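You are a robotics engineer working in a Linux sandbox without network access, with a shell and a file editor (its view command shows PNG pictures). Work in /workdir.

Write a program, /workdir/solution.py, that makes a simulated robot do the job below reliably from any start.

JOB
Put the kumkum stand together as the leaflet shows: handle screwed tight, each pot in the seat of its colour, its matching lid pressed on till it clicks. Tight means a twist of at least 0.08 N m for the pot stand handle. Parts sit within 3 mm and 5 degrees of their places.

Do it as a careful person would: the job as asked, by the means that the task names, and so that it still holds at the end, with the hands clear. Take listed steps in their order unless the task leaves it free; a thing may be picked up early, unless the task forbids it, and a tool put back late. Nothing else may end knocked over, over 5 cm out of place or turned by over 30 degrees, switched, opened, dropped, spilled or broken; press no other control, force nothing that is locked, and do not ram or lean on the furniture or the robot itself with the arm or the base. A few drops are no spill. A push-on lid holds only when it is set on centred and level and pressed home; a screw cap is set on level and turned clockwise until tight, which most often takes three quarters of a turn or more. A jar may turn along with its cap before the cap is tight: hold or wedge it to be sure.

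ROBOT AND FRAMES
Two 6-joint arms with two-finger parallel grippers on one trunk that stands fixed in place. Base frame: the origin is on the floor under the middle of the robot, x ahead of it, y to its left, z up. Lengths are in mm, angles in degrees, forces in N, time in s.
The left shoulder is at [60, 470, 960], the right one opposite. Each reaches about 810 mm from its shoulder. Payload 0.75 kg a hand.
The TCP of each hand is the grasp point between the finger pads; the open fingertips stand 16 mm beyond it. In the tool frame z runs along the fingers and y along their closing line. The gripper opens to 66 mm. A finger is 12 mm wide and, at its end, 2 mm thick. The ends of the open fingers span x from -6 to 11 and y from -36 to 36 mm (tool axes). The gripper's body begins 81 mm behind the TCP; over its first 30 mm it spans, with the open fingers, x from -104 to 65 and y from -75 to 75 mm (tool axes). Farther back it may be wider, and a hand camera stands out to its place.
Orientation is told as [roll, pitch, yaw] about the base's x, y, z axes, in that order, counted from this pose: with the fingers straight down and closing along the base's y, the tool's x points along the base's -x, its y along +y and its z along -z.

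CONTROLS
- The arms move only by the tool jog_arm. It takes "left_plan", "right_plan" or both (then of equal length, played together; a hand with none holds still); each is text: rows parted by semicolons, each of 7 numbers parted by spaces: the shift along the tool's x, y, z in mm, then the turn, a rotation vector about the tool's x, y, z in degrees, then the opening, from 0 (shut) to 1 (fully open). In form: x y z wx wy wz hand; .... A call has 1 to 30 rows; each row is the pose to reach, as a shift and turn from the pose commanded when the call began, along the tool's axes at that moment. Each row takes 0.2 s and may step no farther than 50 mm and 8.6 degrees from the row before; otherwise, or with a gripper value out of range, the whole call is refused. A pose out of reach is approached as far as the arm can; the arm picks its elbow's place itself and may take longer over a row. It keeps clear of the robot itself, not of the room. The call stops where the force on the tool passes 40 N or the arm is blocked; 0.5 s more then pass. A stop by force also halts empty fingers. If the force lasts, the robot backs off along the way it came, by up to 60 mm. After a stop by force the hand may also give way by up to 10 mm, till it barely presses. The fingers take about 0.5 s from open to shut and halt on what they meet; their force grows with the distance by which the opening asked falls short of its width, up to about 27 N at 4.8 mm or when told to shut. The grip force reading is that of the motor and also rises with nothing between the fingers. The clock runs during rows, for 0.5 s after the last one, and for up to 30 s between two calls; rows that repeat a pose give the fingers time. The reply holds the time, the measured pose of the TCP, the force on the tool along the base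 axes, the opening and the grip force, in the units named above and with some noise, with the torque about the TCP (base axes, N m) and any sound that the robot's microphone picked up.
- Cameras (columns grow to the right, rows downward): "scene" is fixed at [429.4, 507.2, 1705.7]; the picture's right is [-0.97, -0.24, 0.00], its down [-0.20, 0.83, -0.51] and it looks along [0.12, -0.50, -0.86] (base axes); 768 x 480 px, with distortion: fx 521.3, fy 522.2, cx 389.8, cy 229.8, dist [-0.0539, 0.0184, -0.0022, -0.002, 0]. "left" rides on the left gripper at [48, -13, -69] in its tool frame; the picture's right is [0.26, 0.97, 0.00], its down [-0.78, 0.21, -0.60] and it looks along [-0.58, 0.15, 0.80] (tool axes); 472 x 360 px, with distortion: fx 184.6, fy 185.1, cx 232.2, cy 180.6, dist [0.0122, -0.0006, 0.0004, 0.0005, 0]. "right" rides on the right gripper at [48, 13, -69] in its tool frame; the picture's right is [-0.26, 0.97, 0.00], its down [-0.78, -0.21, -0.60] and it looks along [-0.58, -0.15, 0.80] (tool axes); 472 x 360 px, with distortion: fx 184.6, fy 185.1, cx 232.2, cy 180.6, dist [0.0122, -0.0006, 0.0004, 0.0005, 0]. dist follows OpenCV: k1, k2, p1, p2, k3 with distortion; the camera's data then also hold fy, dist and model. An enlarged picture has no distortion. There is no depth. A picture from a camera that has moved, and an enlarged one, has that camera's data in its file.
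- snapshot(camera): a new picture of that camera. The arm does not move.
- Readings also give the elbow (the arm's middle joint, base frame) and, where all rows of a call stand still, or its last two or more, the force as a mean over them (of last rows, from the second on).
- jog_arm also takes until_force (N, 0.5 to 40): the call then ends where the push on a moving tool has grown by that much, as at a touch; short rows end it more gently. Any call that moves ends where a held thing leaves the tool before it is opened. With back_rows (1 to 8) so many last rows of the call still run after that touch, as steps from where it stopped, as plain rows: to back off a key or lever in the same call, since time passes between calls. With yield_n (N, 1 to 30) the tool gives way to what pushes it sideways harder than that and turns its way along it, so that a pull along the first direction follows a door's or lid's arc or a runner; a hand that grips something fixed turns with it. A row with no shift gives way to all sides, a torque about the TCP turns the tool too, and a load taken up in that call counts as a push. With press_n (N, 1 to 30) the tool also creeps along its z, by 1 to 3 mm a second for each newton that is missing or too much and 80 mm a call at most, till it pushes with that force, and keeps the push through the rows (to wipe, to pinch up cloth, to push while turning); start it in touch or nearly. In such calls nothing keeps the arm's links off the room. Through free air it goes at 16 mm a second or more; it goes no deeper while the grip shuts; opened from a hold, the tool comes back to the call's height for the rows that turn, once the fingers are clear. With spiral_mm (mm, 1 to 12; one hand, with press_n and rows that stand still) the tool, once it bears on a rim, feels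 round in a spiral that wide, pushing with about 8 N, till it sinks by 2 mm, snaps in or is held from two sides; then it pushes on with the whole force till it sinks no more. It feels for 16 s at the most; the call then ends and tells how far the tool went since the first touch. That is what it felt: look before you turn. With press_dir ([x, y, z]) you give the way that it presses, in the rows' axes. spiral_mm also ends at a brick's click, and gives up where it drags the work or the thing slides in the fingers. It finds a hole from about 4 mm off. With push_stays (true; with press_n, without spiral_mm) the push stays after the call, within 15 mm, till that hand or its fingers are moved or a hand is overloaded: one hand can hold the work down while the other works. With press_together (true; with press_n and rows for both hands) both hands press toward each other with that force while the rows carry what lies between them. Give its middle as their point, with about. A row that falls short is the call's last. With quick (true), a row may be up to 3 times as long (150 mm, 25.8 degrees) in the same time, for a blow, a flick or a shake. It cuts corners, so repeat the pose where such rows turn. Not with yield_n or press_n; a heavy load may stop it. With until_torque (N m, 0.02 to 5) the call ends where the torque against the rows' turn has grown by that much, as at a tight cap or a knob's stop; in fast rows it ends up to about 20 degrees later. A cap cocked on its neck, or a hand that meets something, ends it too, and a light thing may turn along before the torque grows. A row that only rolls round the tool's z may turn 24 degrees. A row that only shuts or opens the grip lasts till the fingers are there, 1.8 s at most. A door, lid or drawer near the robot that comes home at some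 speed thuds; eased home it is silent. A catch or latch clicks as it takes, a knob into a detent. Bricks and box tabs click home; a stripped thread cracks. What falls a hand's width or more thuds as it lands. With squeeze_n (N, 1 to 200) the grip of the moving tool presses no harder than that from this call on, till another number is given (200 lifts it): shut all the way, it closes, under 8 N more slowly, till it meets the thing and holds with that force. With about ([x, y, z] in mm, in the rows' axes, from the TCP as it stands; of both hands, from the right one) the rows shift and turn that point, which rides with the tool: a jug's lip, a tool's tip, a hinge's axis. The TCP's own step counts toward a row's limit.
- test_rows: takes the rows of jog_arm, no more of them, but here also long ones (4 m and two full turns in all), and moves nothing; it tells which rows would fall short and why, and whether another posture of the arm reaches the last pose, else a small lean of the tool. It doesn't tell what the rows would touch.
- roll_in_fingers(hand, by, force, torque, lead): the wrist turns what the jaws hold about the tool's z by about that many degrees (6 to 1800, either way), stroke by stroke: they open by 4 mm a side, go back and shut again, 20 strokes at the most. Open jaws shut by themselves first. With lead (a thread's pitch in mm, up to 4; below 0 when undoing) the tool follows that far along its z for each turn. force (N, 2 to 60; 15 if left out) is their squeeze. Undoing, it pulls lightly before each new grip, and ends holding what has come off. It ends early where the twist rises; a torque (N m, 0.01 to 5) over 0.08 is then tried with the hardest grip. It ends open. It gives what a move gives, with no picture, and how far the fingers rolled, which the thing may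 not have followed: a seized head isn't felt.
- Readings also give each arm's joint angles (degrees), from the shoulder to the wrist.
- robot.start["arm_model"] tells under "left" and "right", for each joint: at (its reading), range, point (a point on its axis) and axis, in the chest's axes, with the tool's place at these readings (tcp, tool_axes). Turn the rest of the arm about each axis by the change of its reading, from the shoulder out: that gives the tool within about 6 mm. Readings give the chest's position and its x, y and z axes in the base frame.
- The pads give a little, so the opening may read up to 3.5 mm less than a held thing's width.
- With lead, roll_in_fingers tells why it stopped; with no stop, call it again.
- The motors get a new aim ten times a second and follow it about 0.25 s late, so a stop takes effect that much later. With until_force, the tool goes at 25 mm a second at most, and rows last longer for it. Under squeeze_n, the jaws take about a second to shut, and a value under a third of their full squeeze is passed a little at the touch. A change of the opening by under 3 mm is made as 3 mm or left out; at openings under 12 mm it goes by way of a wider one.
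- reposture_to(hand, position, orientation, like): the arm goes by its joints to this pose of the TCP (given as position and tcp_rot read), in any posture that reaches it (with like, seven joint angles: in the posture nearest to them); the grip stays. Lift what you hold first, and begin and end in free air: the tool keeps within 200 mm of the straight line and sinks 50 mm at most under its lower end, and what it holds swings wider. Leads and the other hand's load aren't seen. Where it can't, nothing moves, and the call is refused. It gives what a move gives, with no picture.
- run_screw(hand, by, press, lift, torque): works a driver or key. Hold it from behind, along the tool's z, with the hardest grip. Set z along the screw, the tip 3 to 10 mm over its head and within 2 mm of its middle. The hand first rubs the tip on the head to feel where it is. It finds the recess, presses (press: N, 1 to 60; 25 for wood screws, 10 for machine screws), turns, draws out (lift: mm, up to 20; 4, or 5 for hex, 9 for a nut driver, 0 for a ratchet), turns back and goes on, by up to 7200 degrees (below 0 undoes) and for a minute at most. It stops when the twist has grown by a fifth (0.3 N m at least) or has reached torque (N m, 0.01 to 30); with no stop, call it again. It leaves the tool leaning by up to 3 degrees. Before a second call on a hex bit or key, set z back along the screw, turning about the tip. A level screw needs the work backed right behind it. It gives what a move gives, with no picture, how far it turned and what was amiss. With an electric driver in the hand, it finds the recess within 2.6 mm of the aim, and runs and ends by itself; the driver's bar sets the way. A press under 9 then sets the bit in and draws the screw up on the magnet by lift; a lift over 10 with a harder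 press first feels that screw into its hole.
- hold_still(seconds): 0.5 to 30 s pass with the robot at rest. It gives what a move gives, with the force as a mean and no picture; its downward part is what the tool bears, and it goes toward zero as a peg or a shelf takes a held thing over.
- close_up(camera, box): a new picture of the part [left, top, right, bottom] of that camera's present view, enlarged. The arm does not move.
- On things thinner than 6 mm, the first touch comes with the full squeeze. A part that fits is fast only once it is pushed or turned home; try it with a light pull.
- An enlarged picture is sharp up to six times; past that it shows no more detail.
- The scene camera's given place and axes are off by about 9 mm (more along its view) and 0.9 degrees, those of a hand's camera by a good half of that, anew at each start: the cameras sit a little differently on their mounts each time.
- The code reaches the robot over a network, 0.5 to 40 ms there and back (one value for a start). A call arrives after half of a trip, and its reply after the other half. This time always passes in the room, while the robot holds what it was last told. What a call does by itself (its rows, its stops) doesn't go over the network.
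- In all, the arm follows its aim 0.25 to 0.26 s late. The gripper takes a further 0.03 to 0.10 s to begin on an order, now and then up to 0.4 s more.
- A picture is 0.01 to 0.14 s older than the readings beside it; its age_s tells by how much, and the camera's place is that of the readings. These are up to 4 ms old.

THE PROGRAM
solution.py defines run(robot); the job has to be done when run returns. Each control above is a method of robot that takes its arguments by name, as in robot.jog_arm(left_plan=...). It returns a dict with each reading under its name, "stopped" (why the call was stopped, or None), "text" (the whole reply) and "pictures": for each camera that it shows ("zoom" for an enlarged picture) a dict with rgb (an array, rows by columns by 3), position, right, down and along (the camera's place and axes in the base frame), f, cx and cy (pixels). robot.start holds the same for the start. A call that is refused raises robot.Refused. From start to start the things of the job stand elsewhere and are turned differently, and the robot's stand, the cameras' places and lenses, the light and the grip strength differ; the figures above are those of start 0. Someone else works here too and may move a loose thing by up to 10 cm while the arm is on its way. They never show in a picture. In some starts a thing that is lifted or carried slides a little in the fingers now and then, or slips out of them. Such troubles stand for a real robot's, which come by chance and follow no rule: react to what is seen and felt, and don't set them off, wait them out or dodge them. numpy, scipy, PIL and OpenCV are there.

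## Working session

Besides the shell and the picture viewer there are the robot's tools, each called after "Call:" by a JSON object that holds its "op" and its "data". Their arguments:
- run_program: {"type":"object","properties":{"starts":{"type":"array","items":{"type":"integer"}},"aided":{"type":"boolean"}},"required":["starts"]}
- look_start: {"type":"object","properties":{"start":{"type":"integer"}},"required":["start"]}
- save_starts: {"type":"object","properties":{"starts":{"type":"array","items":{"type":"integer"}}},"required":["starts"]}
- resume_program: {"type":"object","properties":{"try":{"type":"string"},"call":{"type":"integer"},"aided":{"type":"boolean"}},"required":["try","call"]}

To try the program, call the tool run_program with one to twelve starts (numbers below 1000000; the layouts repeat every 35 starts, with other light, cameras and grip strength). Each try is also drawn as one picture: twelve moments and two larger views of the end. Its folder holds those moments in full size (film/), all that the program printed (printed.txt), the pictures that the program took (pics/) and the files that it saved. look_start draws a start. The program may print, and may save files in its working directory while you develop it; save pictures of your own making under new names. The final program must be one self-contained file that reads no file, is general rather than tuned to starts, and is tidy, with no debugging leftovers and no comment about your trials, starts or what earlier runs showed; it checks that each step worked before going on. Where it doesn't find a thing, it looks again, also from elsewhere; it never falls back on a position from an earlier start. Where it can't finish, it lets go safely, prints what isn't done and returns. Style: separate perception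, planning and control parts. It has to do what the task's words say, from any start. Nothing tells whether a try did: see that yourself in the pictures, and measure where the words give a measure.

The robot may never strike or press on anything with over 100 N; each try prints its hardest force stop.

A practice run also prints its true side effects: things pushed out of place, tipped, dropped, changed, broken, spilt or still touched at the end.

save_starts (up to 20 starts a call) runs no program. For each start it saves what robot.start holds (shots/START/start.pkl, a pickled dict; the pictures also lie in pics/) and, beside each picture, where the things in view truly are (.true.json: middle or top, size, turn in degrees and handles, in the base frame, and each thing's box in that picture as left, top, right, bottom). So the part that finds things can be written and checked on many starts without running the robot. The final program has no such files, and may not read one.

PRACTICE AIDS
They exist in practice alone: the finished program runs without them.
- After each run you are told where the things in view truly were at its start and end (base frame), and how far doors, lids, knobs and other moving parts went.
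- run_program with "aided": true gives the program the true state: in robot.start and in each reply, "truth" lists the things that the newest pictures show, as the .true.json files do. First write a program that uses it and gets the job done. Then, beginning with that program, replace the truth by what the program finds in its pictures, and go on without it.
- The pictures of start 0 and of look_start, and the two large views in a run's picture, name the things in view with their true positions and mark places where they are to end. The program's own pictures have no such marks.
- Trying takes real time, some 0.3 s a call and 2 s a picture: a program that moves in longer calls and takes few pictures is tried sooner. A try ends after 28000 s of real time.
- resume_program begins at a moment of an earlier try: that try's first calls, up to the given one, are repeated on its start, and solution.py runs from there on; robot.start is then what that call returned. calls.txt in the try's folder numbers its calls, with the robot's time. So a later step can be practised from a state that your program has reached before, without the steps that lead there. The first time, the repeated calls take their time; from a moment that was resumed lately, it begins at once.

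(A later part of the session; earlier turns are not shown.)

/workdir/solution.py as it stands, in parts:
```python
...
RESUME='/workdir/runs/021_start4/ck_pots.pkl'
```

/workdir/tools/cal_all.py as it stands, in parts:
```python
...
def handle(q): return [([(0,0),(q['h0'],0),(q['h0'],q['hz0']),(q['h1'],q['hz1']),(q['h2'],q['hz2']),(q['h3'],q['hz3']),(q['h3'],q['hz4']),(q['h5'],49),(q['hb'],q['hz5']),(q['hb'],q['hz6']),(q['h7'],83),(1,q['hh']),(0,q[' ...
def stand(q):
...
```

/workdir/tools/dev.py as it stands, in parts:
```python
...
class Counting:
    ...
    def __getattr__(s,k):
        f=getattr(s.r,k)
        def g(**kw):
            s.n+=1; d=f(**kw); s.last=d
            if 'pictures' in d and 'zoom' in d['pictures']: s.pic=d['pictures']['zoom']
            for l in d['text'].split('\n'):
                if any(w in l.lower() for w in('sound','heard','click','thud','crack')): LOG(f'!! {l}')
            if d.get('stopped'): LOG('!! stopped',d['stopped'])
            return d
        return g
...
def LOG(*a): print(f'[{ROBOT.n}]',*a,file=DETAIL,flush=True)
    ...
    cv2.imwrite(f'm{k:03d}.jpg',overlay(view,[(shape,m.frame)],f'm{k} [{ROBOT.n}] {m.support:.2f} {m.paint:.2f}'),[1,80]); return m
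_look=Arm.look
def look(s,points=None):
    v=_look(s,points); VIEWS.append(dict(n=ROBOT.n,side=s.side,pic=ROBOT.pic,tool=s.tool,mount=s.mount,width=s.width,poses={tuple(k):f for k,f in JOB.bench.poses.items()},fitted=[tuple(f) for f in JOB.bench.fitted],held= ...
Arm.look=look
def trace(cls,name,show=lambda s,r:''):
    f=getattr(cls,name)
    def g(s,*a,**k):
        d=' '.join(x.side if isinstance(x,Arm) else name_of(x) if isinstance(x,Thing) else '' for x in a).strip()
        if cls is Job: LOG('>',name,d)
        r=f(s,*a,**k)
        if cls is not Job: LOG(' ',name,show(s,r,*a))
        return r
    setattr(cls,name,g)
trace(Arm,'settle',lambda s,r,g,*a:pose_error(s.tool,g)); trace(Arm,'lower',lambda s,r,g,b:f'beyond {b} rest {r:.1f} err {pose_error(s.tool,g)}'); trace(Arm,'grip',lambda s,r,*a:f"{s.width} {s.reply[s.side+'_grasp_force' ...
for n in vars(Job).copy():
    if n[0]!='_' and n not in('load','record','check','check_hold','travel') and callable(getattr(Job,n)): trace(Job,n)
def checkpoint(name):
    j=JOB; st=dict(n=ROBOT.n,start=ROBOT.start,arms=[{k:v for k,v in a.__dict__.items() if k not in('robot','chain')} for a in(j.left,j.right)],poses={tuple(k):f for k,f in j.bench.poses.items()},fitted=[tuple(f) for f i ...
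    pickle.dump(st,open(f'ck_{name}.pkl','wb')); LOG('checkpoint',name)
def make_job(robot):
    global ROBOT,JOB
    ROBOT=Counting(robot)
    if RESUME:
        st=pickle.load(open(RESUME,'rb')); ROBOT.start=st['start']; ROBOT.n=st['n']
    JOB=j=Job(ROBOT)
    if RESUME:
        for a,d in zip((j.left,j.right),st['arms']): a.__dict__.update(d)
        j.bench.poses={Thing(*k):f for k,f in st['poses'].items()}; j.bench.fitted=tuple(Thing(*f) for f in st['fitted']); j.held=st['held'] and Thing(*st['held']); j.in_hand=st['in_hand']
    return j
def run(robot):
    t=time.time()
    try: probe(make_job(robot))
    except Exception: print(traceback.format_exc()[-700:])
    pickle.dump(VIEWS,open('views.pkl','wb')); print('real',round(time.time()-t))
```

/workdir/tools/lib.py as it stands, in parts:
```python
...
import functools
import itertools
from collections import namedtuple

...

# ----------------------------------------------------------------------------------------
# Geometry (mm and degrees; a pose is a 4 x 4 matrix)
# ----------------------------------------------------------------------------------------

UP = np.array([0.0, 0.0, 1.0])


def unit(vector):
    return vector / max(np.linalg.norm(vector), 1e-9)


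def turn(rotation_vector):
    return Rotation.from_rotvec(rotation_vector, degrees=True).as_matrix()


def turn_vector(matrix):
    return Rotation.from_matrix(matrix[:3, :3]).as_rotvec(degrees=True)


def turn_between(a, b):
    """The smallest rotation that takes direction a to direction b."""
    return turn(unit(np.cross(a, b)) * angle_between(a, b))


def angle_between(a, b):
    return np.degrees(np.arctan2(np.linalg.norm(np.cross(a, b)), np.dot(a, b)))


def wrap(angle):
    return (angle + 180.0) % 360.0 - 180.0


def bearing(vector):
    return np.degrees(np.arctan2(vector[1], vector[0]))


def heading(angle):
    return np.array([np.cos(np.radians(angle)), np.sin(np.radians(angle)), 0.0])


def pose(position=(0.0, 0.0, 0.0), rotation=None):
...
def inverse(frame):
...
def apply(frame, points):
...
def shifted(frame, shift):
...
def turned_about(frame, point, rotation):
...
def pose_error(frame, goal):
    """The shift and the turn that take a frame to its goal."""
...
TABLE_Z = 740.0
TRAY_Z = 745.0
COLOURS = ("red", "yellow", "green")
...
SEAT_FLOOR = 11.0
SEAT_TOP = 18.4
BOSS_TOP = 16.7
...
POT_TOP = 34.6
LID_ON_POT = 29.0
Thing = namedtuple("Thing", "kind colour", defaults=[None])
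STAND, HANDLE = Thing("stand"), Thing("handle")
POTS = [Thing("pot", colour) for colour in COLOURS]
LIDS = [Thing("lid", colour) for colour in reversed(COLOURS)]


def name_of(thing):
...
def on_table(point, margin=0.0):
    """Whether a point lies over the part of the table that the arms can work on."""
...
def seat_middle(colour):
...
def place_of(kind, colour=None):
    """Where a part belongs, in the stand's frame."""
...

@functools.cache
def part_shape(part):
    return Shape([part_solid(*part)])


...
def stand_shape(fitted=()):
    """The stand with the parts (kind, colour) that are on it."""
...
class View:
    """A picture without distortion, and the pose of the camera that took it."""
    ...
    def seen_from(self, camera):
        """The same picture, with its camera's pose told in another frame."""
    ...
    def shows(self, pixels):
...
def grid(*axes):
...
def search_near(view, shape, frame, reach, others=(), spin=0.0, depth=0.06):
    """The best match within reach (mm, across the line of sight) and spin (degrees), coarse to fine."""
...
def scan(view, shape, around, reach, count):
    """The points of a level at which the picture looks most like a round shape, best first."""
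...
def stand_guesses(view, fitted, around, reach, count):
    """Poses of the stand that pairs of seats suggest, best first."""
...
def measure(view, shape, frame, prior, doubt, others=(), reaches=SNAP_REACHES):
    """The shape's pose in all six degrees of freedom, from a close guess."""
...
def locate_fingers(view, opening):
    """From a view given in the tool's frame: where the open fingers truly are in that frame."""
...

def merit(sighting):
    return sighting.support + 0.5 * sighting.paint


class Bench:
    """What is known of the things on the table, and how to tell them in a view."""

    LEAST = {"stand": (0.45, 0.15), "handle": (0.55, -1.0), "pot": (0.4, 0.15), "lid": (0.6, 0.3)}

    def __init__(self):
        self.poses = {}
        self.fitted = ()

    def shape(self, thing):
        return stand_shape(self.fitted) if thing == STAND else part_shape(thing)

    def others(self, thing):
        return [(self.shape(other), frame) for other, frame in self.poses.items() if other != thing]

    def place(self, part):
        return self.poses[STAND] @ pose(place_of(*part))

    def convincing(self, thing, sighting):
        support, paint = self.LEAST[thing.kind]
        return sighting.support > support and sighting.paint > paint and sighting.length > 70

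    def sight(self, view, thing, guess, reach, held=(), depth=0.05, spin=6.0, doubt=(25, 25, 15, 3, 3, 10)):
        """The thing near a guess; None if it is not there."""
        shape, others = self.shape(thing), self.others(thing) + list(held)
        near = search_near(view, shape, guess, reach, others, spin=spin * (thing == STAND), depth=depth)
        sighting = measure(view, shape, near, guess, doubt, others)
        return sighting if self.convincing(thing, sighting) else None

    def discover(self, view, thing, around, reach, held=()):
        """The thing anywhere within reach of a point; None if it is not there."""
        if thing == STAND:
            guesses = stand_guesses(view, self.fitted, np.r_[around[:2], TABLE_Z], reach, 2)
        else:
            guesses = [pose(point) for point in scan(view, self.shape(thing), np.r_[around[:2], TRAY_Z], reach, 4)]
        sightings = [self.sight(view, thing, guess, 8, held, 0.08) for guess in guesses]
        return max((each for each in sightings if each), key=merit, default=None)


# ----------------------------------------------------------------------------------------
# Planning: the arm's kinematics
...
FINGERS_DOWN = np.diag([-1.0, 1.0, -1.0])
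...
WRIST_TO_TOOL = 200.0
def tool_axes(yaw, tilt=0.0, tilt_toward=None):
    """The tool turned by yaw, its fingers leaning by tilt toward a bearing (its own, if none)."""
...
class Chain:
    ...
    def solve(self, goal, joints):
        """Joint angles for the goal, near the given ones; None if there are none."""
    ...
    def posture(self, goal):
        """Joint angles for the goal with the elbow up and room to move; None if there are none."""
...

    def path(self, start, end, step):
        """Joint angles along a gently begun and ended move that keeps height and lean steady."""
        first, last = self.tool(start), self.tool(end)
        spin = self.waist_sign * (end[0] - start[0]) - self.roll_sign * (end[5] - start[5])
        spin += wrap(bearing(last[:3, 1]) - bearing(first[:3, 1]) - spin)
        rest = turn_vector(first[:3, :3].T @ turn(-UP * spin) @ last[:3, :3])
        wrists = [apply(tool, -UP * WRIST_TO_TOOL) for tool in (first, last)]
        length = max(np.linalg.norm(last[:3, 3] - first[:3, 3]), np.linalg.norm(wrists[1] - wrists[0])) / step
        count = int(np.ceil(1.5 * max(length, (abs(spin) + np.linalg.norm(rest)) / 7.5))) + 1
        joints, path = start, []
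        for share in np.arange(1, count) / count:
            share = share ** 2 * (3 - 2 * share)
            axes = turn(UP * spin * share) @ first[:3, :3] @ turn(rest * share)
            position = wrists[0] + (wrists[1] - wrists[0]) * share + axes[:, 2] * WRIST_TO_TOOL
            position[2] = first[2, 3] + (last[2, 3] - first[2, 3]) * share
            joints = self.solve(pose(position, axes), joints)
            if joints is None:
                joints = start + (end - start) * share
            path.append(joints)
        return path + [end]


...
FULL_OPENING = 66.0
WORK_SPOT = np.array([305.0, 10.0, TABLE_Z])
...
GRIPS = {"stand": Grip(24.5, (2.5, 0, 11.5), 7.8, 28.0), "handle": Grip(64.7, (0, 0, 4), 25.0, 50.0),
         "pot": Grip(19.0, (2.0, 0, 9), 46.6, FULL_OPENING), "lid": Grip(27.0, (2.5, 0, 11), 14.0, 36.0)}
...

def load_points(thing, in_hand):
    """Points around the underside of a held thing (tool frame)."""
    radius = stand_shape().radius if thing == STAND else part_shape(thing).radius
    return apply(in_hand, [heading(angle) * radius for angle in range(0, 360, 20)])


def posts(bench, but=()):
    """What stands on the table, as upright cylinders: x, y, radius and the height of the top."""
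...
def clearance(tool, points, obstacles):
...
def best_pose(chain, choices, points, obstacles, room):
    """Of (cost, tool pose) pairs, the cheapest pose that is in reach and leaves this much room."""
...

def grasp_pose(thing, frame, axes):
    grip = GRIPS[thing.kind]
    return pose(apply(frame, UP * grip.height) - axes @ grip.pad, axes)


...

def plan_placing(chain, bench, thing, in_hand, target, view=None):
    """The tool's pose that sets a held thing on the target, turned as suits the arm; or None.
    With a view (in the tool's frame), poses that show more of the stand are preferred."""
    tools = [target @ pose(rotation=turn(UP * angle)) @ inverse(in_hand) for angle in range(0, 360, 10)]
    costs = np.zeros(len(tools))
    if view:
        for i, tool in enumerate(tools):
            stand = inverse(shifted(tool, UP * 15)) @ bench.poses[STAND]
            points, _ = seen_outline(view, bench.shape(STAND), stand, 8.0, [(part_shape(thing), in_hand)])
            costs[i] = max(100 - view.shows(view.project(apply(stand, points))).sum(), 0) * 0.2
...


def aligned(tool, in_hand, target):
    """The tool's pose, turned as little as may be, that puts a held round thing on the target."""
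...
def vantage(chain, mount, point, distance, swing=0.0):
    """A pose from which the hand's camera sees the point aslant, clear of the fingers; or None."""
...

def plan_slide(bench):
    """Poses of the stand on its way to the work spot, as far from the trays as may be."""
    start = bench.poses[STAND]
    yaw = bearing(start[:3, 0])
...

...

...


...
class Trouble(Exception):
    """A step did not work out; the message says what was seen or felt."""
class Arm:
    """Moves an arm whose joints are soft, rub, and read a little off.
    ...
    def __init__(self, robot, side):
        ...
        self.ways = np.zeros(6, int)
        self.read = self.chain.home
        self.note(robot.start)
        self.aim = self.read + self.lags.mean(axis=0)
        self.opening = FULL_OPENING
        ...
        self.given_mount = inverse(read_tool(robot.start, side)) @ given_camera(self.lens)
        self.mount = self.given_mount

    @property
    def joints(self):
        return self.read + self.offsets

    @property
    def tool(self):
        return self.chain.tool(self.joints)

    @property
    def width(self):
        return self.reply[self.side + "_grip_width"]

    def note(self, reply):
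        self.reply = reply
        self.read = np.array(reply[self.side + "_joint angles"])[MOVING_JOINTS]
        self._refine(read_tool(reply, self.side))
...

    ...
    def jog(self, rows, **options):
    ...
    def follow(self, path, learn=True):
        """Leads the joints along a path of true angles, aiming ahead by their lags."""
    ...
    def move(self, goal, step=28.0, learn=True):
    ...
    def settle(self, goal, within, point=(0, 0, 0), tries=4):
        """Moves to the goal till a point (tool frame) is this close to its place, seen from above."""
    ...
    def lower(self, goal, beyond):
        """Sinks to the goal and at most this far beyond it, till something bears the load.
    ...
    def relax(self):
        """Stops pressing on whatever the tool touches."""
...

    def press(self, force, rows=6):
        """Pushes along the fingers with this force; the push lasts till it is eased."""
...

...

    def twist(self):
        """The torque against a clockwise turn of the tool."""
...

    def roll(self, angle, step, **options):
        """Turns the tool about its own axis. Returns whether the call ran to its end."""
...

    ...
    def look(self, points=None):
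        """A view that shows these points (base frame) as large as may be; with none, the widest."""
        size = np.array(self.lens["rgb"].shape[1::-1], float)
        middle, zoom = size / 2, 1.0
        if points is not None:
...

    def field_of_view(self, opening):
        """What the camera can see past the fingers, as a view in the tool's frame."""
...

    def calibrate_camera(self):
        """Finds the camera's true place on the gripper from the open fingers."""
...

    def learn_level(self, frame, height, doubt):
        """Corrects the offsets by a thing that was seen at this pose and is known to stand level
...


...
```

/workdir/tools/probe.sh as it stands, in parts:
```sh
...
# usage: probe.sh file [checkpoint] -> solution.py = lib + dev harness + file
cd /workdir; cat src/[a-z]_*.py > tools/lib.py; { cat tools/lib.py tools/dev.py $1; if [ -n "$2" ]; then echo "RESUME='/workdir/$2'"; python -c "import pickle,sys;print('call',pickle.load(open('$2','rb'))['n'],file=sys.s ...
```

```bash
cd /workdir; python - <<'E'
import re
def sub(path, old, new):
    s=open(path).read(); assert s.count(old)==1,(path,old[:60],s.count(old)); open(path,'w').write(s.replace(old,new))
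def cut(path, begin, end, new):
    s=open(path).read(); i=s.index(begin); j=s.index(end,i) if end else len(s); open(path,'w').write(s[:i]+new+s[j:])

sub('src/a_geometry.py','import itertools\n','import heapq\nimport itertools\n')
sub('src/a_geometry.py','def wrap(angle):\n    return (angle + 180.0) % 360.0 - 180.0\n',
'''def wrap(angle, period=360.0):
    return (angle + period / 2) % period - period / 2


def level_distance(a, b):
    return np.hypot(a[0] - b[0], a[1] - b[1])
''')
sub('src/b_parts.py','''LIDS = [Thing("lid", colour) for colour in reversed(COLOURS)]
''','''LIDS = [Thing("lid", colour) for colour in reversed(COLOURS)]
PARTS = [HANDLE, *POTS, *LIDS]
''')
cut('src/c_vision.py','class Bench:',None,'''class Bench:
    """What is known of the things on the table, and how to tell them in a view.

    Each loose thing has the pose at which it was last seen, and the merit of that sighting;
    a thing without a merit is no longer known to be there."""

    LEAST = {"stand": (0.45, 0.15), "handle": (0.55, -1.0), "pot": (0.4, 0.15), "lid": (0.55, 0.3)}
    SURE = {"stand": 0.8, "handle": 0.68, "pot": 0.85, "lid": 0.95}

    def __init__(self):
        self.poses, self.merits = {}, {}
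        self.fitted = ()

    def shape(self, thing):
        return stand_shape(self.fitted) if thing == STAND else part_shape(thing)

    def place(self, part):
        return self.poses[STAND] @ pose(place_of(*part))

    def knows(self, thing):
        return thing in self.merits

    def is_sure(self, thing):
        return self.merits.get(thing, 0.0) >= self.SURE[thing.kind]

    def doubt(self, thing):
        self.merits.pop(thing, None)

    def remove(self, thing):
        self.poses.pop(thing, None)
        self.doubt(thing)

    def enter(self, thing, frame, score=None):
        """Notes where a thing is, and drops what was less surely seen in the same place."""
        self.poses[thing], self.merits[thing] = frame, score or self.SURE[thing.kind]
        for rival in self.rivals(thing, frame):
            if rival != STAND and not (thing == STAND and self.is_sure(rival)):
                self.remove(rival)

    def rivals(self, thing, frame):
        return [other for other in self.merits if other != thing and level_distance(frame[:3, 3], self.poses[other][:3, 3])
                < 0.7 * (self.shape(thing).radius + self.shape(other).radius)]

    def others(self, thing, frame):
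        """The things that may hide this one."""
        rivals = set(self.rivals(thing, frame)) - {STAND}
        return [(self.shape(other), self.poses[other]) for other in self.merits if other != thing and other not in rivals]

    def convincing(self, thing, sighting):
        support, paint = self.LEAST[thing.kind]
        return sighting.support > support and sighting.paint > paint and sighting.length > 70

    def plausible(self, thing, sighting):
        """Whether a sighting is on the table and not better explained by another thing."""
        point = sighting.frame[:3, 3]
        claims = [self.SURE[thing.kind] if rival == STAND else self.merits[rival]
                  for rival in self.rivals(thing, sighting.frame) if thing != STAND]
        return on_table(point, 30) and abs(point[2] - TRAY_Z) < 40 and merit(sighting) > max(claims, default=0.0)

    def sight(self, view, thing, guess, reach, held=(), depth=0.05, spin=6.0, doubt=(25, 25, 15, 3, 3, 10)):
        """The thing near a guess; None if it is not there."""
        shape, others = self.shape(thing), self.others(thing, guess) + list(held)
        near = search_near(view, shape, guess, reach, others, spin=spin * (thing == STAND), depth=depth)
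        sighting = measure(view, shape, near, guess, doubt, others)
        return sighting if self.convincing(thing, sighting) else None

    def discover(self, view, thing, around, reach, held=()):
        """The thing anywhere within reach of a point; None if it is not there."""
        if thing == STAND:
            guesses = stand_guesses(view, self.fitted, np.r_[around[:2], TABLE_Z], reach, 2)
        else:
            guesses = [pose(point) for point in scan(view, self.shape(thing), np.r_[around[:2], TRAY_Z], reach, 3)]
        sightings = [self.sight(view, thing, guess, 8, held, 0.08) for guess in guesses]
        return max((each for each in sightings if each and self.plausible(thing, each)), key=merit, default=None)

    def sight_in_place(self, view, part):
        """A part that should be in its place on the stand; None if it is not seen there."""
        shape, place = part_shape(part), self.place(part)
        others = [(stand_shape(tuple(other for other in self.fitted if other != part)), self.poses[STAND])]
        guesses = [place, search_near(view, shape, place, 8, others)]
        best = max((measure(view, shape, guess, place, [3, 3, 3, 4, 4, 4], others) for guess in guesses), key=merit)
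        return best if self.convincing(part, best) else None
''')
cut('src/d_kinematics.py','    def path(self',None,'''    def glide(self, start, end, step):
        """The tool's poses between two postures, for a gently begun and ended move that keeps
        height and lean steady."""
        first, last = self.tool(start), self.tool(end)
        spin = self.waist_sign * (end[0] - start[0]) - self.roll_sign * (end[5] - start[5])
        spin += wrap(bearing(last[:3, 1]) - bearing(first[:3, 1]) - spin)
        rest = turn_vector(first[:3, :3].T @ turn(-UP * spin) @ last[:3, :3])
        wrists = [apply(tool, -UP * WRIST_TO_TOOL) for tool in (first, last)]
        length = max(np.linalg.norm(last[:3, 3] - first[:3, 3]), np.linalg.norm(wrists[1] - wrists[0])) / step
        count = int(np.ceil(1.5 * max(length, (abs(spin) + np.linalg.norm(rest)) / 7.5))) + 1
        for share in np.arange(1, count) / count:
            share = share ** 2 * (3 - 2 * share)
            axes = turn(UP * spin * share) @ first[:3, :3] @ turn(rest * share)
            position = wrists[0] + (wrists[1] - wrists[0]) * share + axes[:, 2] * WRIST_TO_TOOL
            position[2] = first[2, 3] + (last[2, 3] - first[2, 3]) * share
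            yield share, pose(position, axes)

    def path(self, start, end, step):
        """Joint angles along the glide between two postures."""
        path = [start]
        for share, tool in self.glide(start, end, step):
            joints = self.solve(tool, path[-1])
            path.append(start + (end - start) * share if joints is None else joints)
        return path[1:] + [end]
''')
p='src/e_planning.py'
sub(p,'''

@functools.cache
def gripper_points''','''

def grip_for(bench, thing):
    """The stand is taken by its stud or, once that is on, by its handle."""
    if thing == STAND and HANDLE in bench.fitted:
        return GRIPS["handle"]._replace(height=BOSS_TOP + GRIPS["handle"].height)
    return GRIPS[thing.kind]


@functools.cache
def gripper_points''')
sub(p,'''    radius = stand_shape().radius if thing == STAND else part_shape(thing).radius
    return apply(in_hand, [heading(angle) * radius for angle in range(0, 360, 20)])''','''    return apply(in_hand, [heading(angle) * part_shape(thing).radius for angle in range(0, 360, 20)])''')
sub(p,'def load_points(thing, in_hand):\n    """Points around the underside of a held thing','def load_points(thing, in_hand):\n    """Points around the underside of a held part')
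cut(p,'def grasp_pose','def plan_placing','''def grasp_pose(grip, frame, axes):
    return pose(apply(frame, UP * grip.height) - axes @ grip.pad, axes)


def plan_grasp(chain, bench, thing, tilts):
    """The tool's pose for taking a thing, as upright as may be; None if it is out of reach."""
    frame, grip = bench.poses[thing], grip_for(bench, thing)
    azimuth = bearing(frame[:3, 3] - chain.shoulder)
    choices = [(0.6 * tilt + 0.05 * abs(swing), grasp_pose(grip, frame, tool_axes(azimuth + swing, tilt)))
               for tilt in tilts for swing in range(-60, 61, 15)]
    return best_pose(chain, choices, gripper_points(grip.opening), posts(bench, [thing] + [HANDLE] * (thing == STAND)), 5.0)


''')
cut(p,'def plan_slide',None,'''def lookouts(hints):
    """Points of the table to look at, with the swing of the look: the hints, then all over."""
    sweep = [(510, 220), (510, -240), (510, -10), (330, -150), (330, 150), (600, 330), (600, -350)]
    return [(np.r_[point[:2], TRAY_Z], swing) for swings in ((0, 35), (-35, 60))
            for points in (hints, sweep) for swing in swings for point in points]


def free_spot(bench, near):
    """A bare place on the robot's side of the table, close to a point."""
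    obstacles = posts(bench)
    spots = grid([270, 310], np.r_[-400:401:20], [TABLE_Z])
    gaps = (np.linalg.norm(spots[:, None, :2] - obstacles[:, :2], axis=2) - obstacles[:, 2]).min(axis=1)
    gaps = np.minimum(gaps, np.linalg.norm(spots - WORK_SPOT, axis=1) - stand_shape().radius)
    return spots[np.argmin(np.linalg.norm(spots - near, axis=1) + 20 * np.maximum(85 - gaps, 0))]


def askew(stand):
    """How far the stand is turned from having one seat point away from the robot."""
    return wrap(bearing(stand[:3, 0]), 120)


def is_handy(stand):
    return level_distance(stand[:3, 3], WORK_SPOT) < 30 and abs(askew(stand)) < 17


def plan_slide(bench):
    """Poses of the stand on its way to the work spot, as far from the other things as may be."""
    start = bench.poses[STAND]
    yaw = bearing(start[:3, 0])
    lobes = np.array([seat_middle(colour) for colour in COLOURS])
    parts = posts(bench, [STAND, *bench.fitted])[:, :2]

    def room(way):
        points = np.vstack([apply(pose(a + (b - a) * share, start[:3, :3]), lobes)
                            for a, b in zip(way, way[1:]) for share in np.linspace(0.1, 1, 10)])
        gaps = np.linalg.norm(points[:, None, :2] - parts, axis=2).min(axis=1)
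        return -np.sum(np.maximum(120 - gaps, 0) ** 2) - sum(np.linalg.norm(b - a) for a, b in zip(way, way[1:]))

    first = np.r_[start[:2, 3], TABLE_Z]
    turning = max((WORK_SPOT + [45, y, 0] for y in range(-120, 121, 15)), key=lambda point: room([first, point, WORK_SPOT]))
    last = pose(WORK_SPOT, turn(UP * (yaw - askew(start) + np.clip(askew(start), -5, 5))))
    return [pose(turning, turn(UP * yaw))] * int(first[0] > turning[0]) + [last]


def plan_route(chain, joints, goal, points, obstacles, around, floor):
    """Postures that lead up, across and down to the goal, as low over the floor as leaves room
    all the way. The way may swing round a point. None if there is no such way."""
    start = chain.tool(joints)
    lowest = floor + max(tool[2, 3] - apply(tool, points)[:, 2].min() for tool in (start, goal))
    turnings = [around + heading(angle) * radius for angle in range(0, 360, 30) for radius in (80, 125)]
    for height in lowest + np.array([0, 15, 36, 60, 85, 110, 150]):
        up, over = (shifted(tool, UP * max(height - tool[2, 3], 0)) for tool in (start, goal))
        ends = [joints if up[2, 3] < start[2, 3] + 1 else chain.posture(up), chain.posture(over)]
        if any(end is None for end in ends):
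            continue
        vias = [pose(np.r_[point[:2], over[2, 3]], over[:3, :3]) for point in turnings if on_table(point)]
        stops = shortest_way(chain, ends, [tool for tool in vias if clearance(tool, points, obstacles) > 16],
                             room_test(chain, (up, over), points, obstacles))
        if stops:
            return stops
    return None


def room_test(chain, ends, points, obstacles):
    """A test of whether the move between two postures is nowhere much tighter than the ends."""
    ends = [(tool[:3, 3], max(clearance(tool, points, obstacles), 6.0) - 1) for tool in ends]

    def has_room(start, end):
        return all(clearance(tool, points, obstacles)
                   >= min([16.0] + [room + 0.1 * np.linalg.norm(point - tool[:3, 3]) for point, room in ends])
                   for _, tool in chain.glide(start, end, 22.0))

    return has_room


def shortest_way(chain, ends, vias, has_room):
    """Postures from one end to the other, by way of as few of these poses as need be; or None."""
    if has_room(*ends):
        return ends
    stops = ends + [joints for joints in map(chain.posture, vias) if joints is not None]
    places = [chain.tool(joints)[:3, 3] for joints in stops]
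    queue, reached = [(0.0, 0.0, (0,))], set()
    while queue:
        _, length, way = heapq.heappop(queue)
        if way[-1] in reached or (len(way) > 1 and not has_room(stops[way[-2]], stops[way[-1]])):
            continue
        if way[-1] == 1:
            return [stops[i] for i in way]
        reached.add(way[-1])
        for i in set(range(len(stops))) - reached:
            farther = length + np.linalg.norm(places[i] - places[way[-1]]) + 40
            heapq.heappush(queue, (farther + np.linalg.norm(places[1] - places[i]), farther, way + (i,)))
    return None
''')
p='src/f_control.py'
sub(p,'''        self.read = self.chain.home
''','''        self.read = self.chain.home
        self.clicks = 0
''')
sub(p,'''    def note(self, reply):
        self.reply = reply
''','''    @property
    def wrist(self):
        """How far the tool is rolled clockwise from the middle of its range."""
        return self.read[5] * self.chain.roll_sign

    def note(self, reply):
        self.reply = reply
        self.clicks += any(line.startswith("heard") and ("snap" in line or "click" in line)
                           for line in reply["text"].splitlines())
''')
cut(p,'    def press(self','    def twist','''    def rise(self, height):
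        """Lifts the tool by this much, drawing it toward the shoulder if the arm is too stretched."""
        inward = unit((self.chain.shoulder - self.tool[:3, 3]) * [1, 1, 0])
        goals = [shifted(self.tool, UP * height + inward * back) for back in (0, 8, 20, 40)]
        self.move(next((goal for goal in goals if self.chain.posture(goal) is not None), goals[0]), step=12.0)

    def press(self, force, rows=7):
        """Pushes straight down with this force; the push lasts till it is eased."""
        return self.jog(np.zeros((rows, 6)), press_n=force, press_dir=(-self.tool[2, :3]).round(4).tolist())

    def ease(self):
        self.press(1, rows=10)
        self.aim = self.read + self.lags[self.ways, range(6)]

''')
cut(p,'    def twist','    def roll','''    def twist(self, readings=0):
        """The torque against a clockwise turn of the tool: as last read, or a mean of new readings."""
        replies = [self.note(self.robot.hold_still(seconds=0.5)) for _ in range(readings)] or [self.reply]
        return -np.mean([reply[self.side + "_torque"] for reply in replies], axis=0) @ self.tool[:3, 2]

''')
cut(p,'    def calibrate_camera','    def learn_level','''    def calibrate_camera(self, picture):
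        """Finds the camera's true place on the gripper from a picture of the open fingers."""
        fingers, support = locate_fingers(View(picture, self.given_mount), self.width)
        if support > 0.7:
            self.mount, self.calibrated = inverse(fingers) @ self.given_mount, True

''')
sub(p,'''        self.mount = self.given_mount
''','''        self.mount, self.calibrated = self.given_mount, False
        self.calibrate_camera(self.lens)
''')
sub(p,'''        size = np.array(self.lens["rgb"].shape[1::-1], float)
''','''        if not self.calibrated and self.width > FULL_OPENING - 2:
            self.calibrate_camera(self.robot.snapshot(camera=self.side)["pictures"][self.side])
        size = np.array(self.lens["rgb"].shape[1::-1], float)
''')
open('src/g_task.py','w').write('''

# ----------------------------------------------------------------------------------------
# Control: finding, taking and placing things
# ----------------------------------------------------------------------------------------

SQUEEZE = 25.0
LOW, HIGH = TABLE_Z + 28, TABLE_Z + 130


def box_around(shape, frame, margin):
    reach = shape.radius + margin
    return apply(frame, [heading(angle) * reach + UP * z for angle in range(0, 360, 45) for z in (0, shape.height)])


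class Worker:
    """Both arms, of which one works while the other waits aside, and what that one holds."""

    def __init__(self, robot):
        self.arms = [Arm(robot, "left"), Arm(robot, "right")]
        self.arm = self.arms[1]
        self.bench = Bench()
        self.held = self.in_hand = None
        self.stand_seen_by = None

    # Moving about

    def travel(self, goal, floor=LOW):
        arm, points = self.arm, gripper_points(round(self.arm.width))
        if self.held:
            points = np.vstack([points, load_points(self.held, self.in_hand)])
        around = self.bench.poses.get(STAND, pose(WORK_SPOT))[:3, 3]
        stops = plan_route(arm.chain, arm.joints, goal, points, posts(self.bench), around, floor)
        last = arm.chain.posture(goal)
        if stops is None or last is None:
            raise Trouble(f"the {arm.side} arm has no free way to {goal[:3, 3].round()}")
        for stop in stops + [last]:
            if np.abs(stop - arm.joints).max() > 0.5:
                arm.follow(arm.chain.path(arm.joints, stop, 22.0 if self.held else 30.0))

    def park(self):
        self.travel(pose(self.arm.chain.shoulder * [0, 0.75, 0] + [360, 0, 930], tool_axes(0, 10)), HIGH)

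    def arm_for(self, point):
        def distance(arm):
            return level_distance(point, arm.chain.shoulder)

        return self.arm if distance(self.arm) < 590 else min(self.arms, key=distance)

    def change_to(self, arm):
        if arm is not self.arm:
            self.park()
            self.arm = arm

    # Finding things

    def load(self):
        """What the arm holds, as something that may hide other things."""
        return [(self.bench.shape(self.held), self.arm.tool @ self.in_hand)] if self.held else []

    def record(self, thing, sighting):
        frame, arm = sighting.frame, self.arm
        far = max(np.linalg.norm(frame[:3, 3] - apply(arm.tool, arm.mount[:3, 3])) / 150, 1)
        if thing == STAND:
            frame, self.stand_seen_by = arm.learn_level(frame, TABLE_Z, np.array([1.0, 0.5]) * far ** 2), arm
        elif self.bench.rivals(thing, frame) == [] and angle_between(frame[:3, 2], UP) < 8:
            frame = arm.learn_level(frame, TRAY_Z - 1, np.array([3.0, 2.0]) * far ** 2)
        self.bench.enter(thing, frame, merit(sighting))

    def check(self, thing, reach, spin=None):
        """Measures a thing anew near where it was last seen; False if it is not there."""
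        frame = self.bench.poses[thing]
        view = self.arm.look(box_around(self.bench.shape(thing), frame, reach + 4))
        sighting = self.bench.sight(view, thing, frame, reach, self.load(), spin=spin or min(reach / 2, 6),
                                    doubt=(25, 25, 15, 3, 3, 10) if reach > 12 else (6, 6, 2, 0.8, 0.8, spin or 2))
        if sighting:
            self.record(thing, sighting)
        return bool(sighting)

    def expect(self, thing, reach):
        if not self.check(thing, reach):
            self.bench.doubt(thing)
            raise Trouble(f"{name_of(thing)} is not seen where it was")

    def survey(self, things, point, swing):
        """Looks over the table around a point for these things."""
        arm = self.arm_for(point)
        tool = vantage(arm.chain, arm.mount, point, 280, swing)
        if tool is None or (self.held and arm is not self.arm):
            return
        self.change_to(arm)
        self.travel(tool, HIGH)
        view = arm.look(point + grid([-130, 130], [-150, 150], [0, 70]))
        for thing in things:
            sighting = self.bench.discover(view.seen_from(arm.tool @ arm.mount), thing, point, 190, self.load())
            if sighting and merit(sighting) > self.bench.merits.get(thing, 0.0):
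                self.record(thing, sighting)

    def search(self, things):
        """Looks from one place after another till these things are found."""
        hints = [self.bench.poses[thing][:3, 3] for thing in things if thing in self.bench.poses]
        for thing in things:
            self.bench.doubt(thing)
        for count, (point, swing) in enumerate(lookouts(hints), 1):
            self.survey([thing for thing in things if not self.bench.is_sure(thing)], point, swing)
            if all(map(self.bench.is_sure, things)) or (count > 2 and all(map(self.bench.knows, things))):
                return
        raise Trouble(", ".join(name_of(thing) for thing in things if not self.bench.knows(thing)) + " could not be found")

    # Taking and setting down

    def take(self, thing, tilts):
        arm, grip = self.arm, grip_for(self.bench, thing)
        tool = plan_grasp(arm.chain, self.bench, thing, tilts)
        if tool is None:
            self.bench.doubt(thing)
            raise Trouble(f"{name_of(thing)} is out of reach")
        axes = tool[:3, :3]
        aslant = unit(axes[:, 0] * [1, 1, 0]) * (60 if thing == HANDLE else 0)
        self.travel(shifted(tool, UP * 55 + aslant))
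        arm.grip(FULL_OPENING)
        self.expect(thing, 30)
        arm.move(shifted(grasp_pose(grip, self.bench.poses[thing], axes), UP * (14 if grip.height > 50 else 26)))
        self.expect(thing, 8)
        arm.grip(grip.opening)
        tool = grasp_pose(grip, self.bench.poses[thing], axes)
        arm.move(shifted(tool, UP * 8), step=8.0)
        arm.settle(tool, 1.0, grip.pad)
        self.in_hand = inverse(arm.tool) @ self.bench.poses[thing]
        self.in_hand[1, 3] -= apply(self.in_hand, UP * grip.height)[1]
        arm.grip(0.0, squeeze_n=SQUEEZE)
        self.held = thing
        if not self.feels_held():
            self.held = None
            self.bench.doubt(thing)
            raise Trouble(f"the fingers closed to {arm.width} mm on {name_of(thing)}")

    def feels_held(self):
        return -5 < self.arm.width - grip_for(self.bench, self.held).width < 3

    def pick_up(self, part):
        self.take(part, range(8, 50, 4))
        self.bench.remove(part)
        self.arm.rise(24)
        self.check_hold()

    def check_hold(self):
        """Measures how the held part sits in the fingers."""
        arm, shape = self.arm, self.bench.shape(self.held)
        view = arm.look(box_around(shape, arm.tool @ self.in_hand, 10)).seen_from(arm.mount)
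        sighting = locate_in_hand(view, shape, self.in_hand)
        if not (self.feels_held() and self.bench.convincing(self.held, sighting)):
            raise Trouble(f"{name_of(self.held)} is not seen in the fingers")
        self.in_hand = sighting.frame

    def let_go(self):
        """Opens the fingers, draws them clear and notes where the thing was left."""
        arm, thing, grip = self.arm, self.held, grip_for(self.bench, self.held)
        self.bench.enter(thing, arm.tool @ self.in_hand)
        arm.relax()
        arm.grip(grip.opening)
        self.held = None
        arm.rise(48)
        arm.grip(FULL_OPENING)

    def set_down(self, spot):
        arm = self.arm
        tool = plan_placing(arm.chain, self.bench, self.held, self.in_hand, pose(spot))
        if tool is None:
            raise Trouble(f"{name_of(self.held)} cannot be set down")
        self.travel(shifted(tool, UP * 22))
        arm.settle(shifted(tool, UP * 12), 2.0)
        for beyond in (5, 10, 15):
            if arm.lower(tool, beyond) > 3 - beyond:
                break
        self.let_go()

    def bring_over(self, gap, reach):
        """Holds a part this far over its place on the stand, both freshly measured."""
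        self.check_hold()
        self.expect(STAND, reach)
        tool = aligned(self.arm.tool, self.in_hand, self.bench.place(self.held))
        self.arm.settle(shifted(tool, UP * gap), 0.7, self.in_hand[:3, 3])
        return tool

    def offer(self, depth):
        """Sets the held part into its place, which it enters this far before it is home.
        Returns how far above its place it has come to rest."""
        arm, part = self.arm, self.held
        tool = plan_placing(arm.chain, self.bench, part, self.in_hand, self.bench.place(part), arm.field_of_view(arm.width))
        if tool is None:
            raise Trouble(f"{name_of(part)} cannot be brought to its place")
        self.travel(shifted(tool, UP * (depth + 24)))
        self.bring_over(depth + 10, 25)
        tool = self.bring_over(depth + 3, 6)
        arm.settle(shifted(tool, UP * (depth + 1.5)), 0.7, self.in_hand[:3, 3])
        arm.lower(tool, 2 - depth)
        return arm.lower(tool, 4)

    def free_hand(self):
        """After a step has gone wrong: leaves the hand empty, open and clear of the table."""
        arm = self.arm
        arm.relax()
        if self.held and arm.width < grip_for(self.bench, self.held).width / 2:
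            self.bench.poses[self.held] = pose(np.r_[(arm.tool @ self.in_hand)[:2, 3], TABLE_Z])
            self.bench.doubt(self.held)
            self.held = None
        if self.held == STAND:
            self.let_go()
        elif self.held:
            arm.rise(max(TABLE_Z + 45 - (arm.tool @ self.in_hand)[2, 3], 15))
            if not self.bench.knows(STAND):
                self.search([STAND])
            self.set_down(free_spot(self.bench, (arm.tool[:3, 3] + arm.chain.shoulder) / 2))
        else:
            arm.grip(min(arm.width + 20, FULL_OPENING))
            arm.rise(max(HIGH + 16 - arm.tool[2, 3], 5))
            arm.grip(FULL_OPENING)


# ----------------------------------------------------------------------------------------
# The job, step by step
# ----------------------------------------------------------------------------------------

TIGHT = 0.15
STROKE = 160.0
ATTEMPTS = 6


class Job:
    def __init__(self, robot):
        self.robot = robot
        self.worker = Worker(robot)
        self.bench = self.worker.bench
        self.done = []

    def get_ready(self):
        for arm in self.worker.arms:
            self.worker.change_to(arm)
        self.worker.search([STAND, *PARTS])

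    def find(self, thing):
        """Makes sure of where a thing is, and gives the work to the arm that reaches it."""
        if not self.bench.knows(thing):
            self.worker.search([thing])
        self.worker.change_to(self.worker.arm_for(self.bench.poses[thing][:3, 3]))

    def bring_stand(self):
        """Draws the stand to where both arms reach all its seats from above."""
        worker = self.worker
        if not self.bench.knows(STAND):
            worker.search([STAND])
        if is_handy(self.bench.poses[STAND]):
            return
        self.find(STAND)
        worker.take(STAND, range(16, 50, 4))
        start = worker.arm.tool @ worker.in_hand
        level = inverse(pose(np.r_[start[:2, 3], TABLE_Z], turn(UP * bearing(start[:3, 0])))) @ worker.arm.tool
        for frame in plan_slide(self.bench):
            worker.arm.move(frame @ level, step=14.0, learn=False)
        worker.let_go()
        worker.expect(STAND, 25)

    def fetch(self, part):
        self.bring_stand()
        self.find(part)
        if self.worker.stand_seen_by is not self.worker.arm:
            self.worker.search([STAND])
            self.find(part)
        self.worker.pick_up(part)

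    def confirm(self, part, within):
        """Looks whether a part that was let go is in its place; if not, it counts as loose again."""
        bench, worker = self.bench, self.worker
        loose, bench.fitted = bench.fitted, tuple(dict.fromkeys(bench.fitted + (part,)))
        bench.remove(part)
        worker.expect(STAND, 8)
        place = bench.place(part)
        sighting = bench.sight_in_place(worker.arm.look(box_around(part_shape(part), place, 12)), part)
        if sighting and (np.linalg.norm(sighting.frame[:3, 3] - place[:3, 3]) < within
                         and angle_between(sighting.frame[:3, 2], place[:3, 2]) < 2 * within):
            return
        bench.fitted, bench.poses[part] = loose, place
        if sighting:
            bench.enter(part, sighting.frame)
        raise Trouble(f"{name_of(part)} is not seen in its place")

    # The handle

    def set_handle(self):
        self.fetch(HANDLE)
        rest = self.worker.offer(11.0)
        if rest > 8:
            raise Trouble(f"the handle came to rest {rest:.0f} mm above its place")
        self.worker.let_go()
        self.bench.remove(HANDLE)
        self.bench.fitted = (HANDLE,)

    def grip_handle(self):
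        """Takes the handle anew with the wrist turned back. Returns how far the stand has turned
        clockwise since it was last seen, and the twist that the wrist's own friction shows."""
        worker, arm, grip = self.worker, self.worker.arm, grip_for(self.bench, STAND)
        arm.relax()
        arm.grip(grip.opening)
        arm.roll(-STROKE - 6 - arm.wrist, 22)
        arm.roll(6, 2)
        friction = arm.twist(2)
        before = bearing(self.bench.poses[STAND][:3, 0])
        if not worker.check(STAND, 8, spin=None) and not worker.check(STAND, 6, spin=180):
            worker.expect(STAND, 25)
        tool = aligned(arm.tool, inverse(grasp_pose(grip, np.eye(4), FINGERS_DOWN)), self.bench.poses[STAND])
        arm.settle(shifted(tool, UP * 2), 0.8)
        worker.in_hand = inverse(arm.tool) @ self.bench.poses[STAND]
        arm.grip(0.0, squeeze_n=SQUEEZE)
        if not worker.feels_held():
            raise Trouble(f"the fingers closed to {arm.width} mm on the handle")
        return wrap(before - bearing(self.bench.poses[STAND][:3, 0])), friction

    def tighten(self, friction):
        """Presses the stand to the table and turns the handle till the twist is firmly there."""
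        arm, tight = self.worker.arm, False
        arm.press(9)
        for turned in range(0, 80, 4):
            arm.roll(4, 1, press_n=9 if turned < 40 else 14)
            tight = arm.twist() > friction + TIGHT and arm.twist(3) > friction + TIGHT
            if tight:
                break
        arm.roll(-1.0, 1)
        arm.ease()
        return tight

    def screw_handle(self):
        self.bring_stand()
        self.find(STAND)
        worker, arm = self.worker, self.worker.arm
        worker.take(STAND, [0])
        for _ in range(9):
            arm.move(shifted(arm.tool, -UP * 14), learn=False)
            resisted = not arm.roll(STROKE - arm.wrist, 14, until_torque=0.05)
            dragged, friction = self.grip_handle()
            if resisted or abs(dragged) > 8:
                if abs(askew(self.bench.poses[STAND])) > 12:
                    arm.roll(askew(self.bench.poses[STAND]) % 120, 8)
                    self.grip_handle()
                if self.tighten(friction):
                    worker.in_hand = inverse(arm.tool) @ self.bench.poses[STAND]
                    worker.let_go()
                    return
        raise Trouble("the handle does not get tight")

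    # The pots and their lids

    def seat_pot(self, pot):
        self.fetch(pot)
        for _ in range(3):
            if self.worker.offer(SEAT_TOP - SEAT_FLOOR) < 3:
                self.worker.let_go()
                return self.confirm(pot, 3.0)
            self.worker.arm.rise(20)
        raise Trouble(f"{name_of(pot)} does not go into its seat")

    def press_lid(self, lid):
        self.fetch(lid)
        arm = self.worker.arm
        clicks = arm.clicks
        for _ in range(3):
            self.worker.offer(POT_TOP - LID_ON_POT)
            for force in (10, 16, 22, 27, 30):
                if arm.clicks == clicks:
                    arm.press(force)
            arm.ease()
            if arm.clicks > clicks:
                self.worker.let_go()
                return self.confirm(lid, 3.0)
            arm.rise(20)
        raise Trouble(f"{name_of(lid)} does not click")

    # The whole

    def steps(self):
        return ([("find the stand and its parts", self.get_ready),
                 ("set the handle on the stud", self.set_handle),
                 ("screw the handle tight", self.screw_handle)]
                + [(f"seat {name_of(pot)}", functools.partial(self.seat_pot, pot)) for pot in POTS]
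                + [(f"press on {name_of(lid)}", functools.partial(self.press_lid, lid)) for lid in LIDS]
                + [("draw the hands clear", self.worker.park)])

    def attempt(self, step):
        for count in range(ATTEMPTS):
            try:
                if count:
                    self.worker.free_hand()
                step()
                return True
            except (Trouble, self.robot.Refused) as trouble:
                print(f"Trouble: {trouble}")
        return False

    def run(self):
        steps = self.steps()
        for number, (name, step) in enumerate(steps):
            if not self.attempt(step):
                print("Not done: " + "; ".join(name for name, _ in steps[number:]))
                return
        print("The kumkum stand is put together.")


def run(robot):
    Job(robot).run()
''')
sub('src/c_vision.py','''def merit(sighting):
    return sighting.support + 0.5 * sighting.paint
''','''def merit(sighting):
    return sighting.support + 0.5 * sighting.paint


def locate_in_hand(view, shape, expected):
    """From a view given in the tool's frame: a held part, which may have slid or swung."""
    sightings = []
    for swing, reach in ((0, 6), (0, 14), (12, 8), (-12, 8), (24, 8), (-24, 8)):
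        guess = turned_about(expected, UP * 10, turn([0, swing, 0]))
        near = search_near(view, shape, guess, reach, depth=reach / 150)
        sightings.append(measure(view, shape, near, guess, [4, 1, 3, 2, 4, 4]))
        if sightings[-1].support > 0.65 and not swing:
            break
    return max(sightings, key=merit)
''')
s=open('tools/dev.py').read()
i=s.index("_look=Arm.look")
s=s[:i].replace("        f=getattr(s.r,k)\n","        f=getattr(s.r,k)\n        if k=='Refused': return f\n")+'''_look=Arm.look
def look(s,points=None):
    v=_look(s,points); w=JOB.worker
    VIEWS.append(dict(n=ROBOT.n,side=s.side,pic=ROBOT.pic,tool=s.tool,mount=s.mount,width=s.width,poses={tuple(k):f for k,f in w.bench.poses.items()},fitted=[tuple(f) for f in w.bench.fitted],held=w.held and tuple(w.held),in_hand=w.in_hand)); return v
Arm.look=look
def trace(cls,name,show=None):
    f=getattr(cls,name)
    def g(s,*a,**k):
        d=' '.join(x.side if isinstance(x,Arm) else name_of(x) if isinstance(x,Thing) else str([name_of(t)[4:] for t in x]) if isinstance(x,list) and x and isinstance(x[0],Thing) else str(x) if isinstance(x,np.ndarray) and x.size==3 else '' for x in a).strip()
        if not show: LOG('>',name,d)
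        r=f(s,*a,**k)
        if show: LOG(' ',name,show(s,r,*a))
        return r
    setattr(cls,name,g)
trace(Arm,'settle',lambda s,r,g,*a:pose_error(s.tool,g)); trace(Arm,'lower',lambda s,r,g,b:f'beyond {b:.1f} rest {r:.1f} err {pose_error(s.tool,g)}'); trace(Arm,'grip',lambda s,r,*a:f"{s.width} {s.reply[s.side+'_grasp_force']}")
trace(Arm,'twist',lambda s,r,*a:f'{r:.3f} {a} wrist {s.wrist:.0f}'); trace(Arm,'press',lambda s,r,f,*a:f"{f} {s.tool[:3,3]} {r.get(s.side+'_mean force')}")
trace(Job,'grip_handle',lambda s,r:f'{r} wrist {s.worker.arm.wrist:.0f}')
trace(Worker,'record',lambda s,r,t,g:f'{name_of(t)} {merit(g):.2f} {s.bench.poses[t][:3,3]} {bearing(s.bench.poses[t][:3,0]):.0f} off {s.arm.offsets}')
for n in 'park survey search take pick_up let_go set_down offer free_hand'.split(): trace(Worker,n)
for n in 'bring_stand confirm set_handle tighten screw_handle seat_pot press_lid'.split(): trace(Job,n)
_route=plan_route
def plan_route(chain,*a):
    t=time.process_time(); r=_route(chain,*a); LOG('  route',r and [chain.tool(q)[:3,3].round().astype(int).tolist() for q in r],f'{time.process_time()-t:.1f}s'); return r
_grasp=plan_grasp
def plan_grasp(chain,*a):
    r=_grasp(chain,*a); LOG('  grasp',r is not None and (r[:3,3],round(angle_between(r[:3,2],-UP)),chain.posture(r))); return r
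_print=print
def print(*a): LOG('##',*a); _print(f'[{ROBOT.n}]',*a)
def checkpoint(name,step):
    w=JOB.worker; T=lambda d:{tuple(k):f for k,f in d.items()}
    st=dict(n=ROBOT.n,step=step,start=ROBOT.start,arms=[{k:v for k,v in a.__dict__.items() if k not in('robot','chain')} for a in w.arms],arm=w.arms.index(w.arm),seen=w.stand_seen_by and w.arms.index(w.stand_seen_by),poses=T(w.bench.poses),merits=T(w.bench.merits),fitted=[tuple(f) for f in w.bench.fitted],held=w.held and tuple(w.held),in_hand=w.in_hand)
    pickle.dump(st,open(f'ck_{name}.pkl','wb')); LOG('checkpoint',name)
_steps=Job.steps; FIRST=0; LAST=99
def steps_(s):
    def wrap_(k,f):
        def g():
            COUNT[k]=COUNT.get(k,0)+1; checkpoint(f'{k}_{COUNT[k]}',k); f()
        return g
    return [(n,wrap_(k,f)) for k,(n,f) in enumerate(_steps(s))][FIRST:LAST]
COUNT={}; Job.steps=steps_
def make_job(robot):
    global ROBOT,JOB,FIRST
    ROBOT=Counting(robot)
    if RESUME:
        st=pickle.load(open(RESUME,'rb')); ROBOT.start=st['start']; ROBOT.n=st['n']; FIRST=st['step']
    JOB=j=Job(ROBOT); w=j.worker
    if RESUME:
        for a,d in zip(w.arms,st['arms']): a.__dict__.update(d)
        T=lambda d:{Thing(*k):f for k,f in d.items()}
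        w.arm=w.arms[st['arm']]; w.stand_seen_by=None if st['seen'] is None else w.arms[st['seen']]
        w.bench.poses=T(st['poses']); w.bench.merits=T(st['merits']); w.bench.fitted=tuple(Thing(*f) for f in st['fitted']); w.held=st['held'] and Thing(*st['held']); w.in_hand=st['in_hand']
    return j
def probe(j): j.run()
def run(robot):
    t=time.time()
    try: probe(make_job(robot))
    except Exception: print(traceback.format_exc()[-700:])
    pickle.dump(VIEWS,open('views.pkl','wb')); print('real',round(time.time()-t))
'''
open('tools/dev.py','w').write(s)
open('tools/none.py','w').write('')
E
tools/probe.sh tools/none.py; python -m pyflakes tools/lib.py 2>/dev/null
```

```text
(no output)
```

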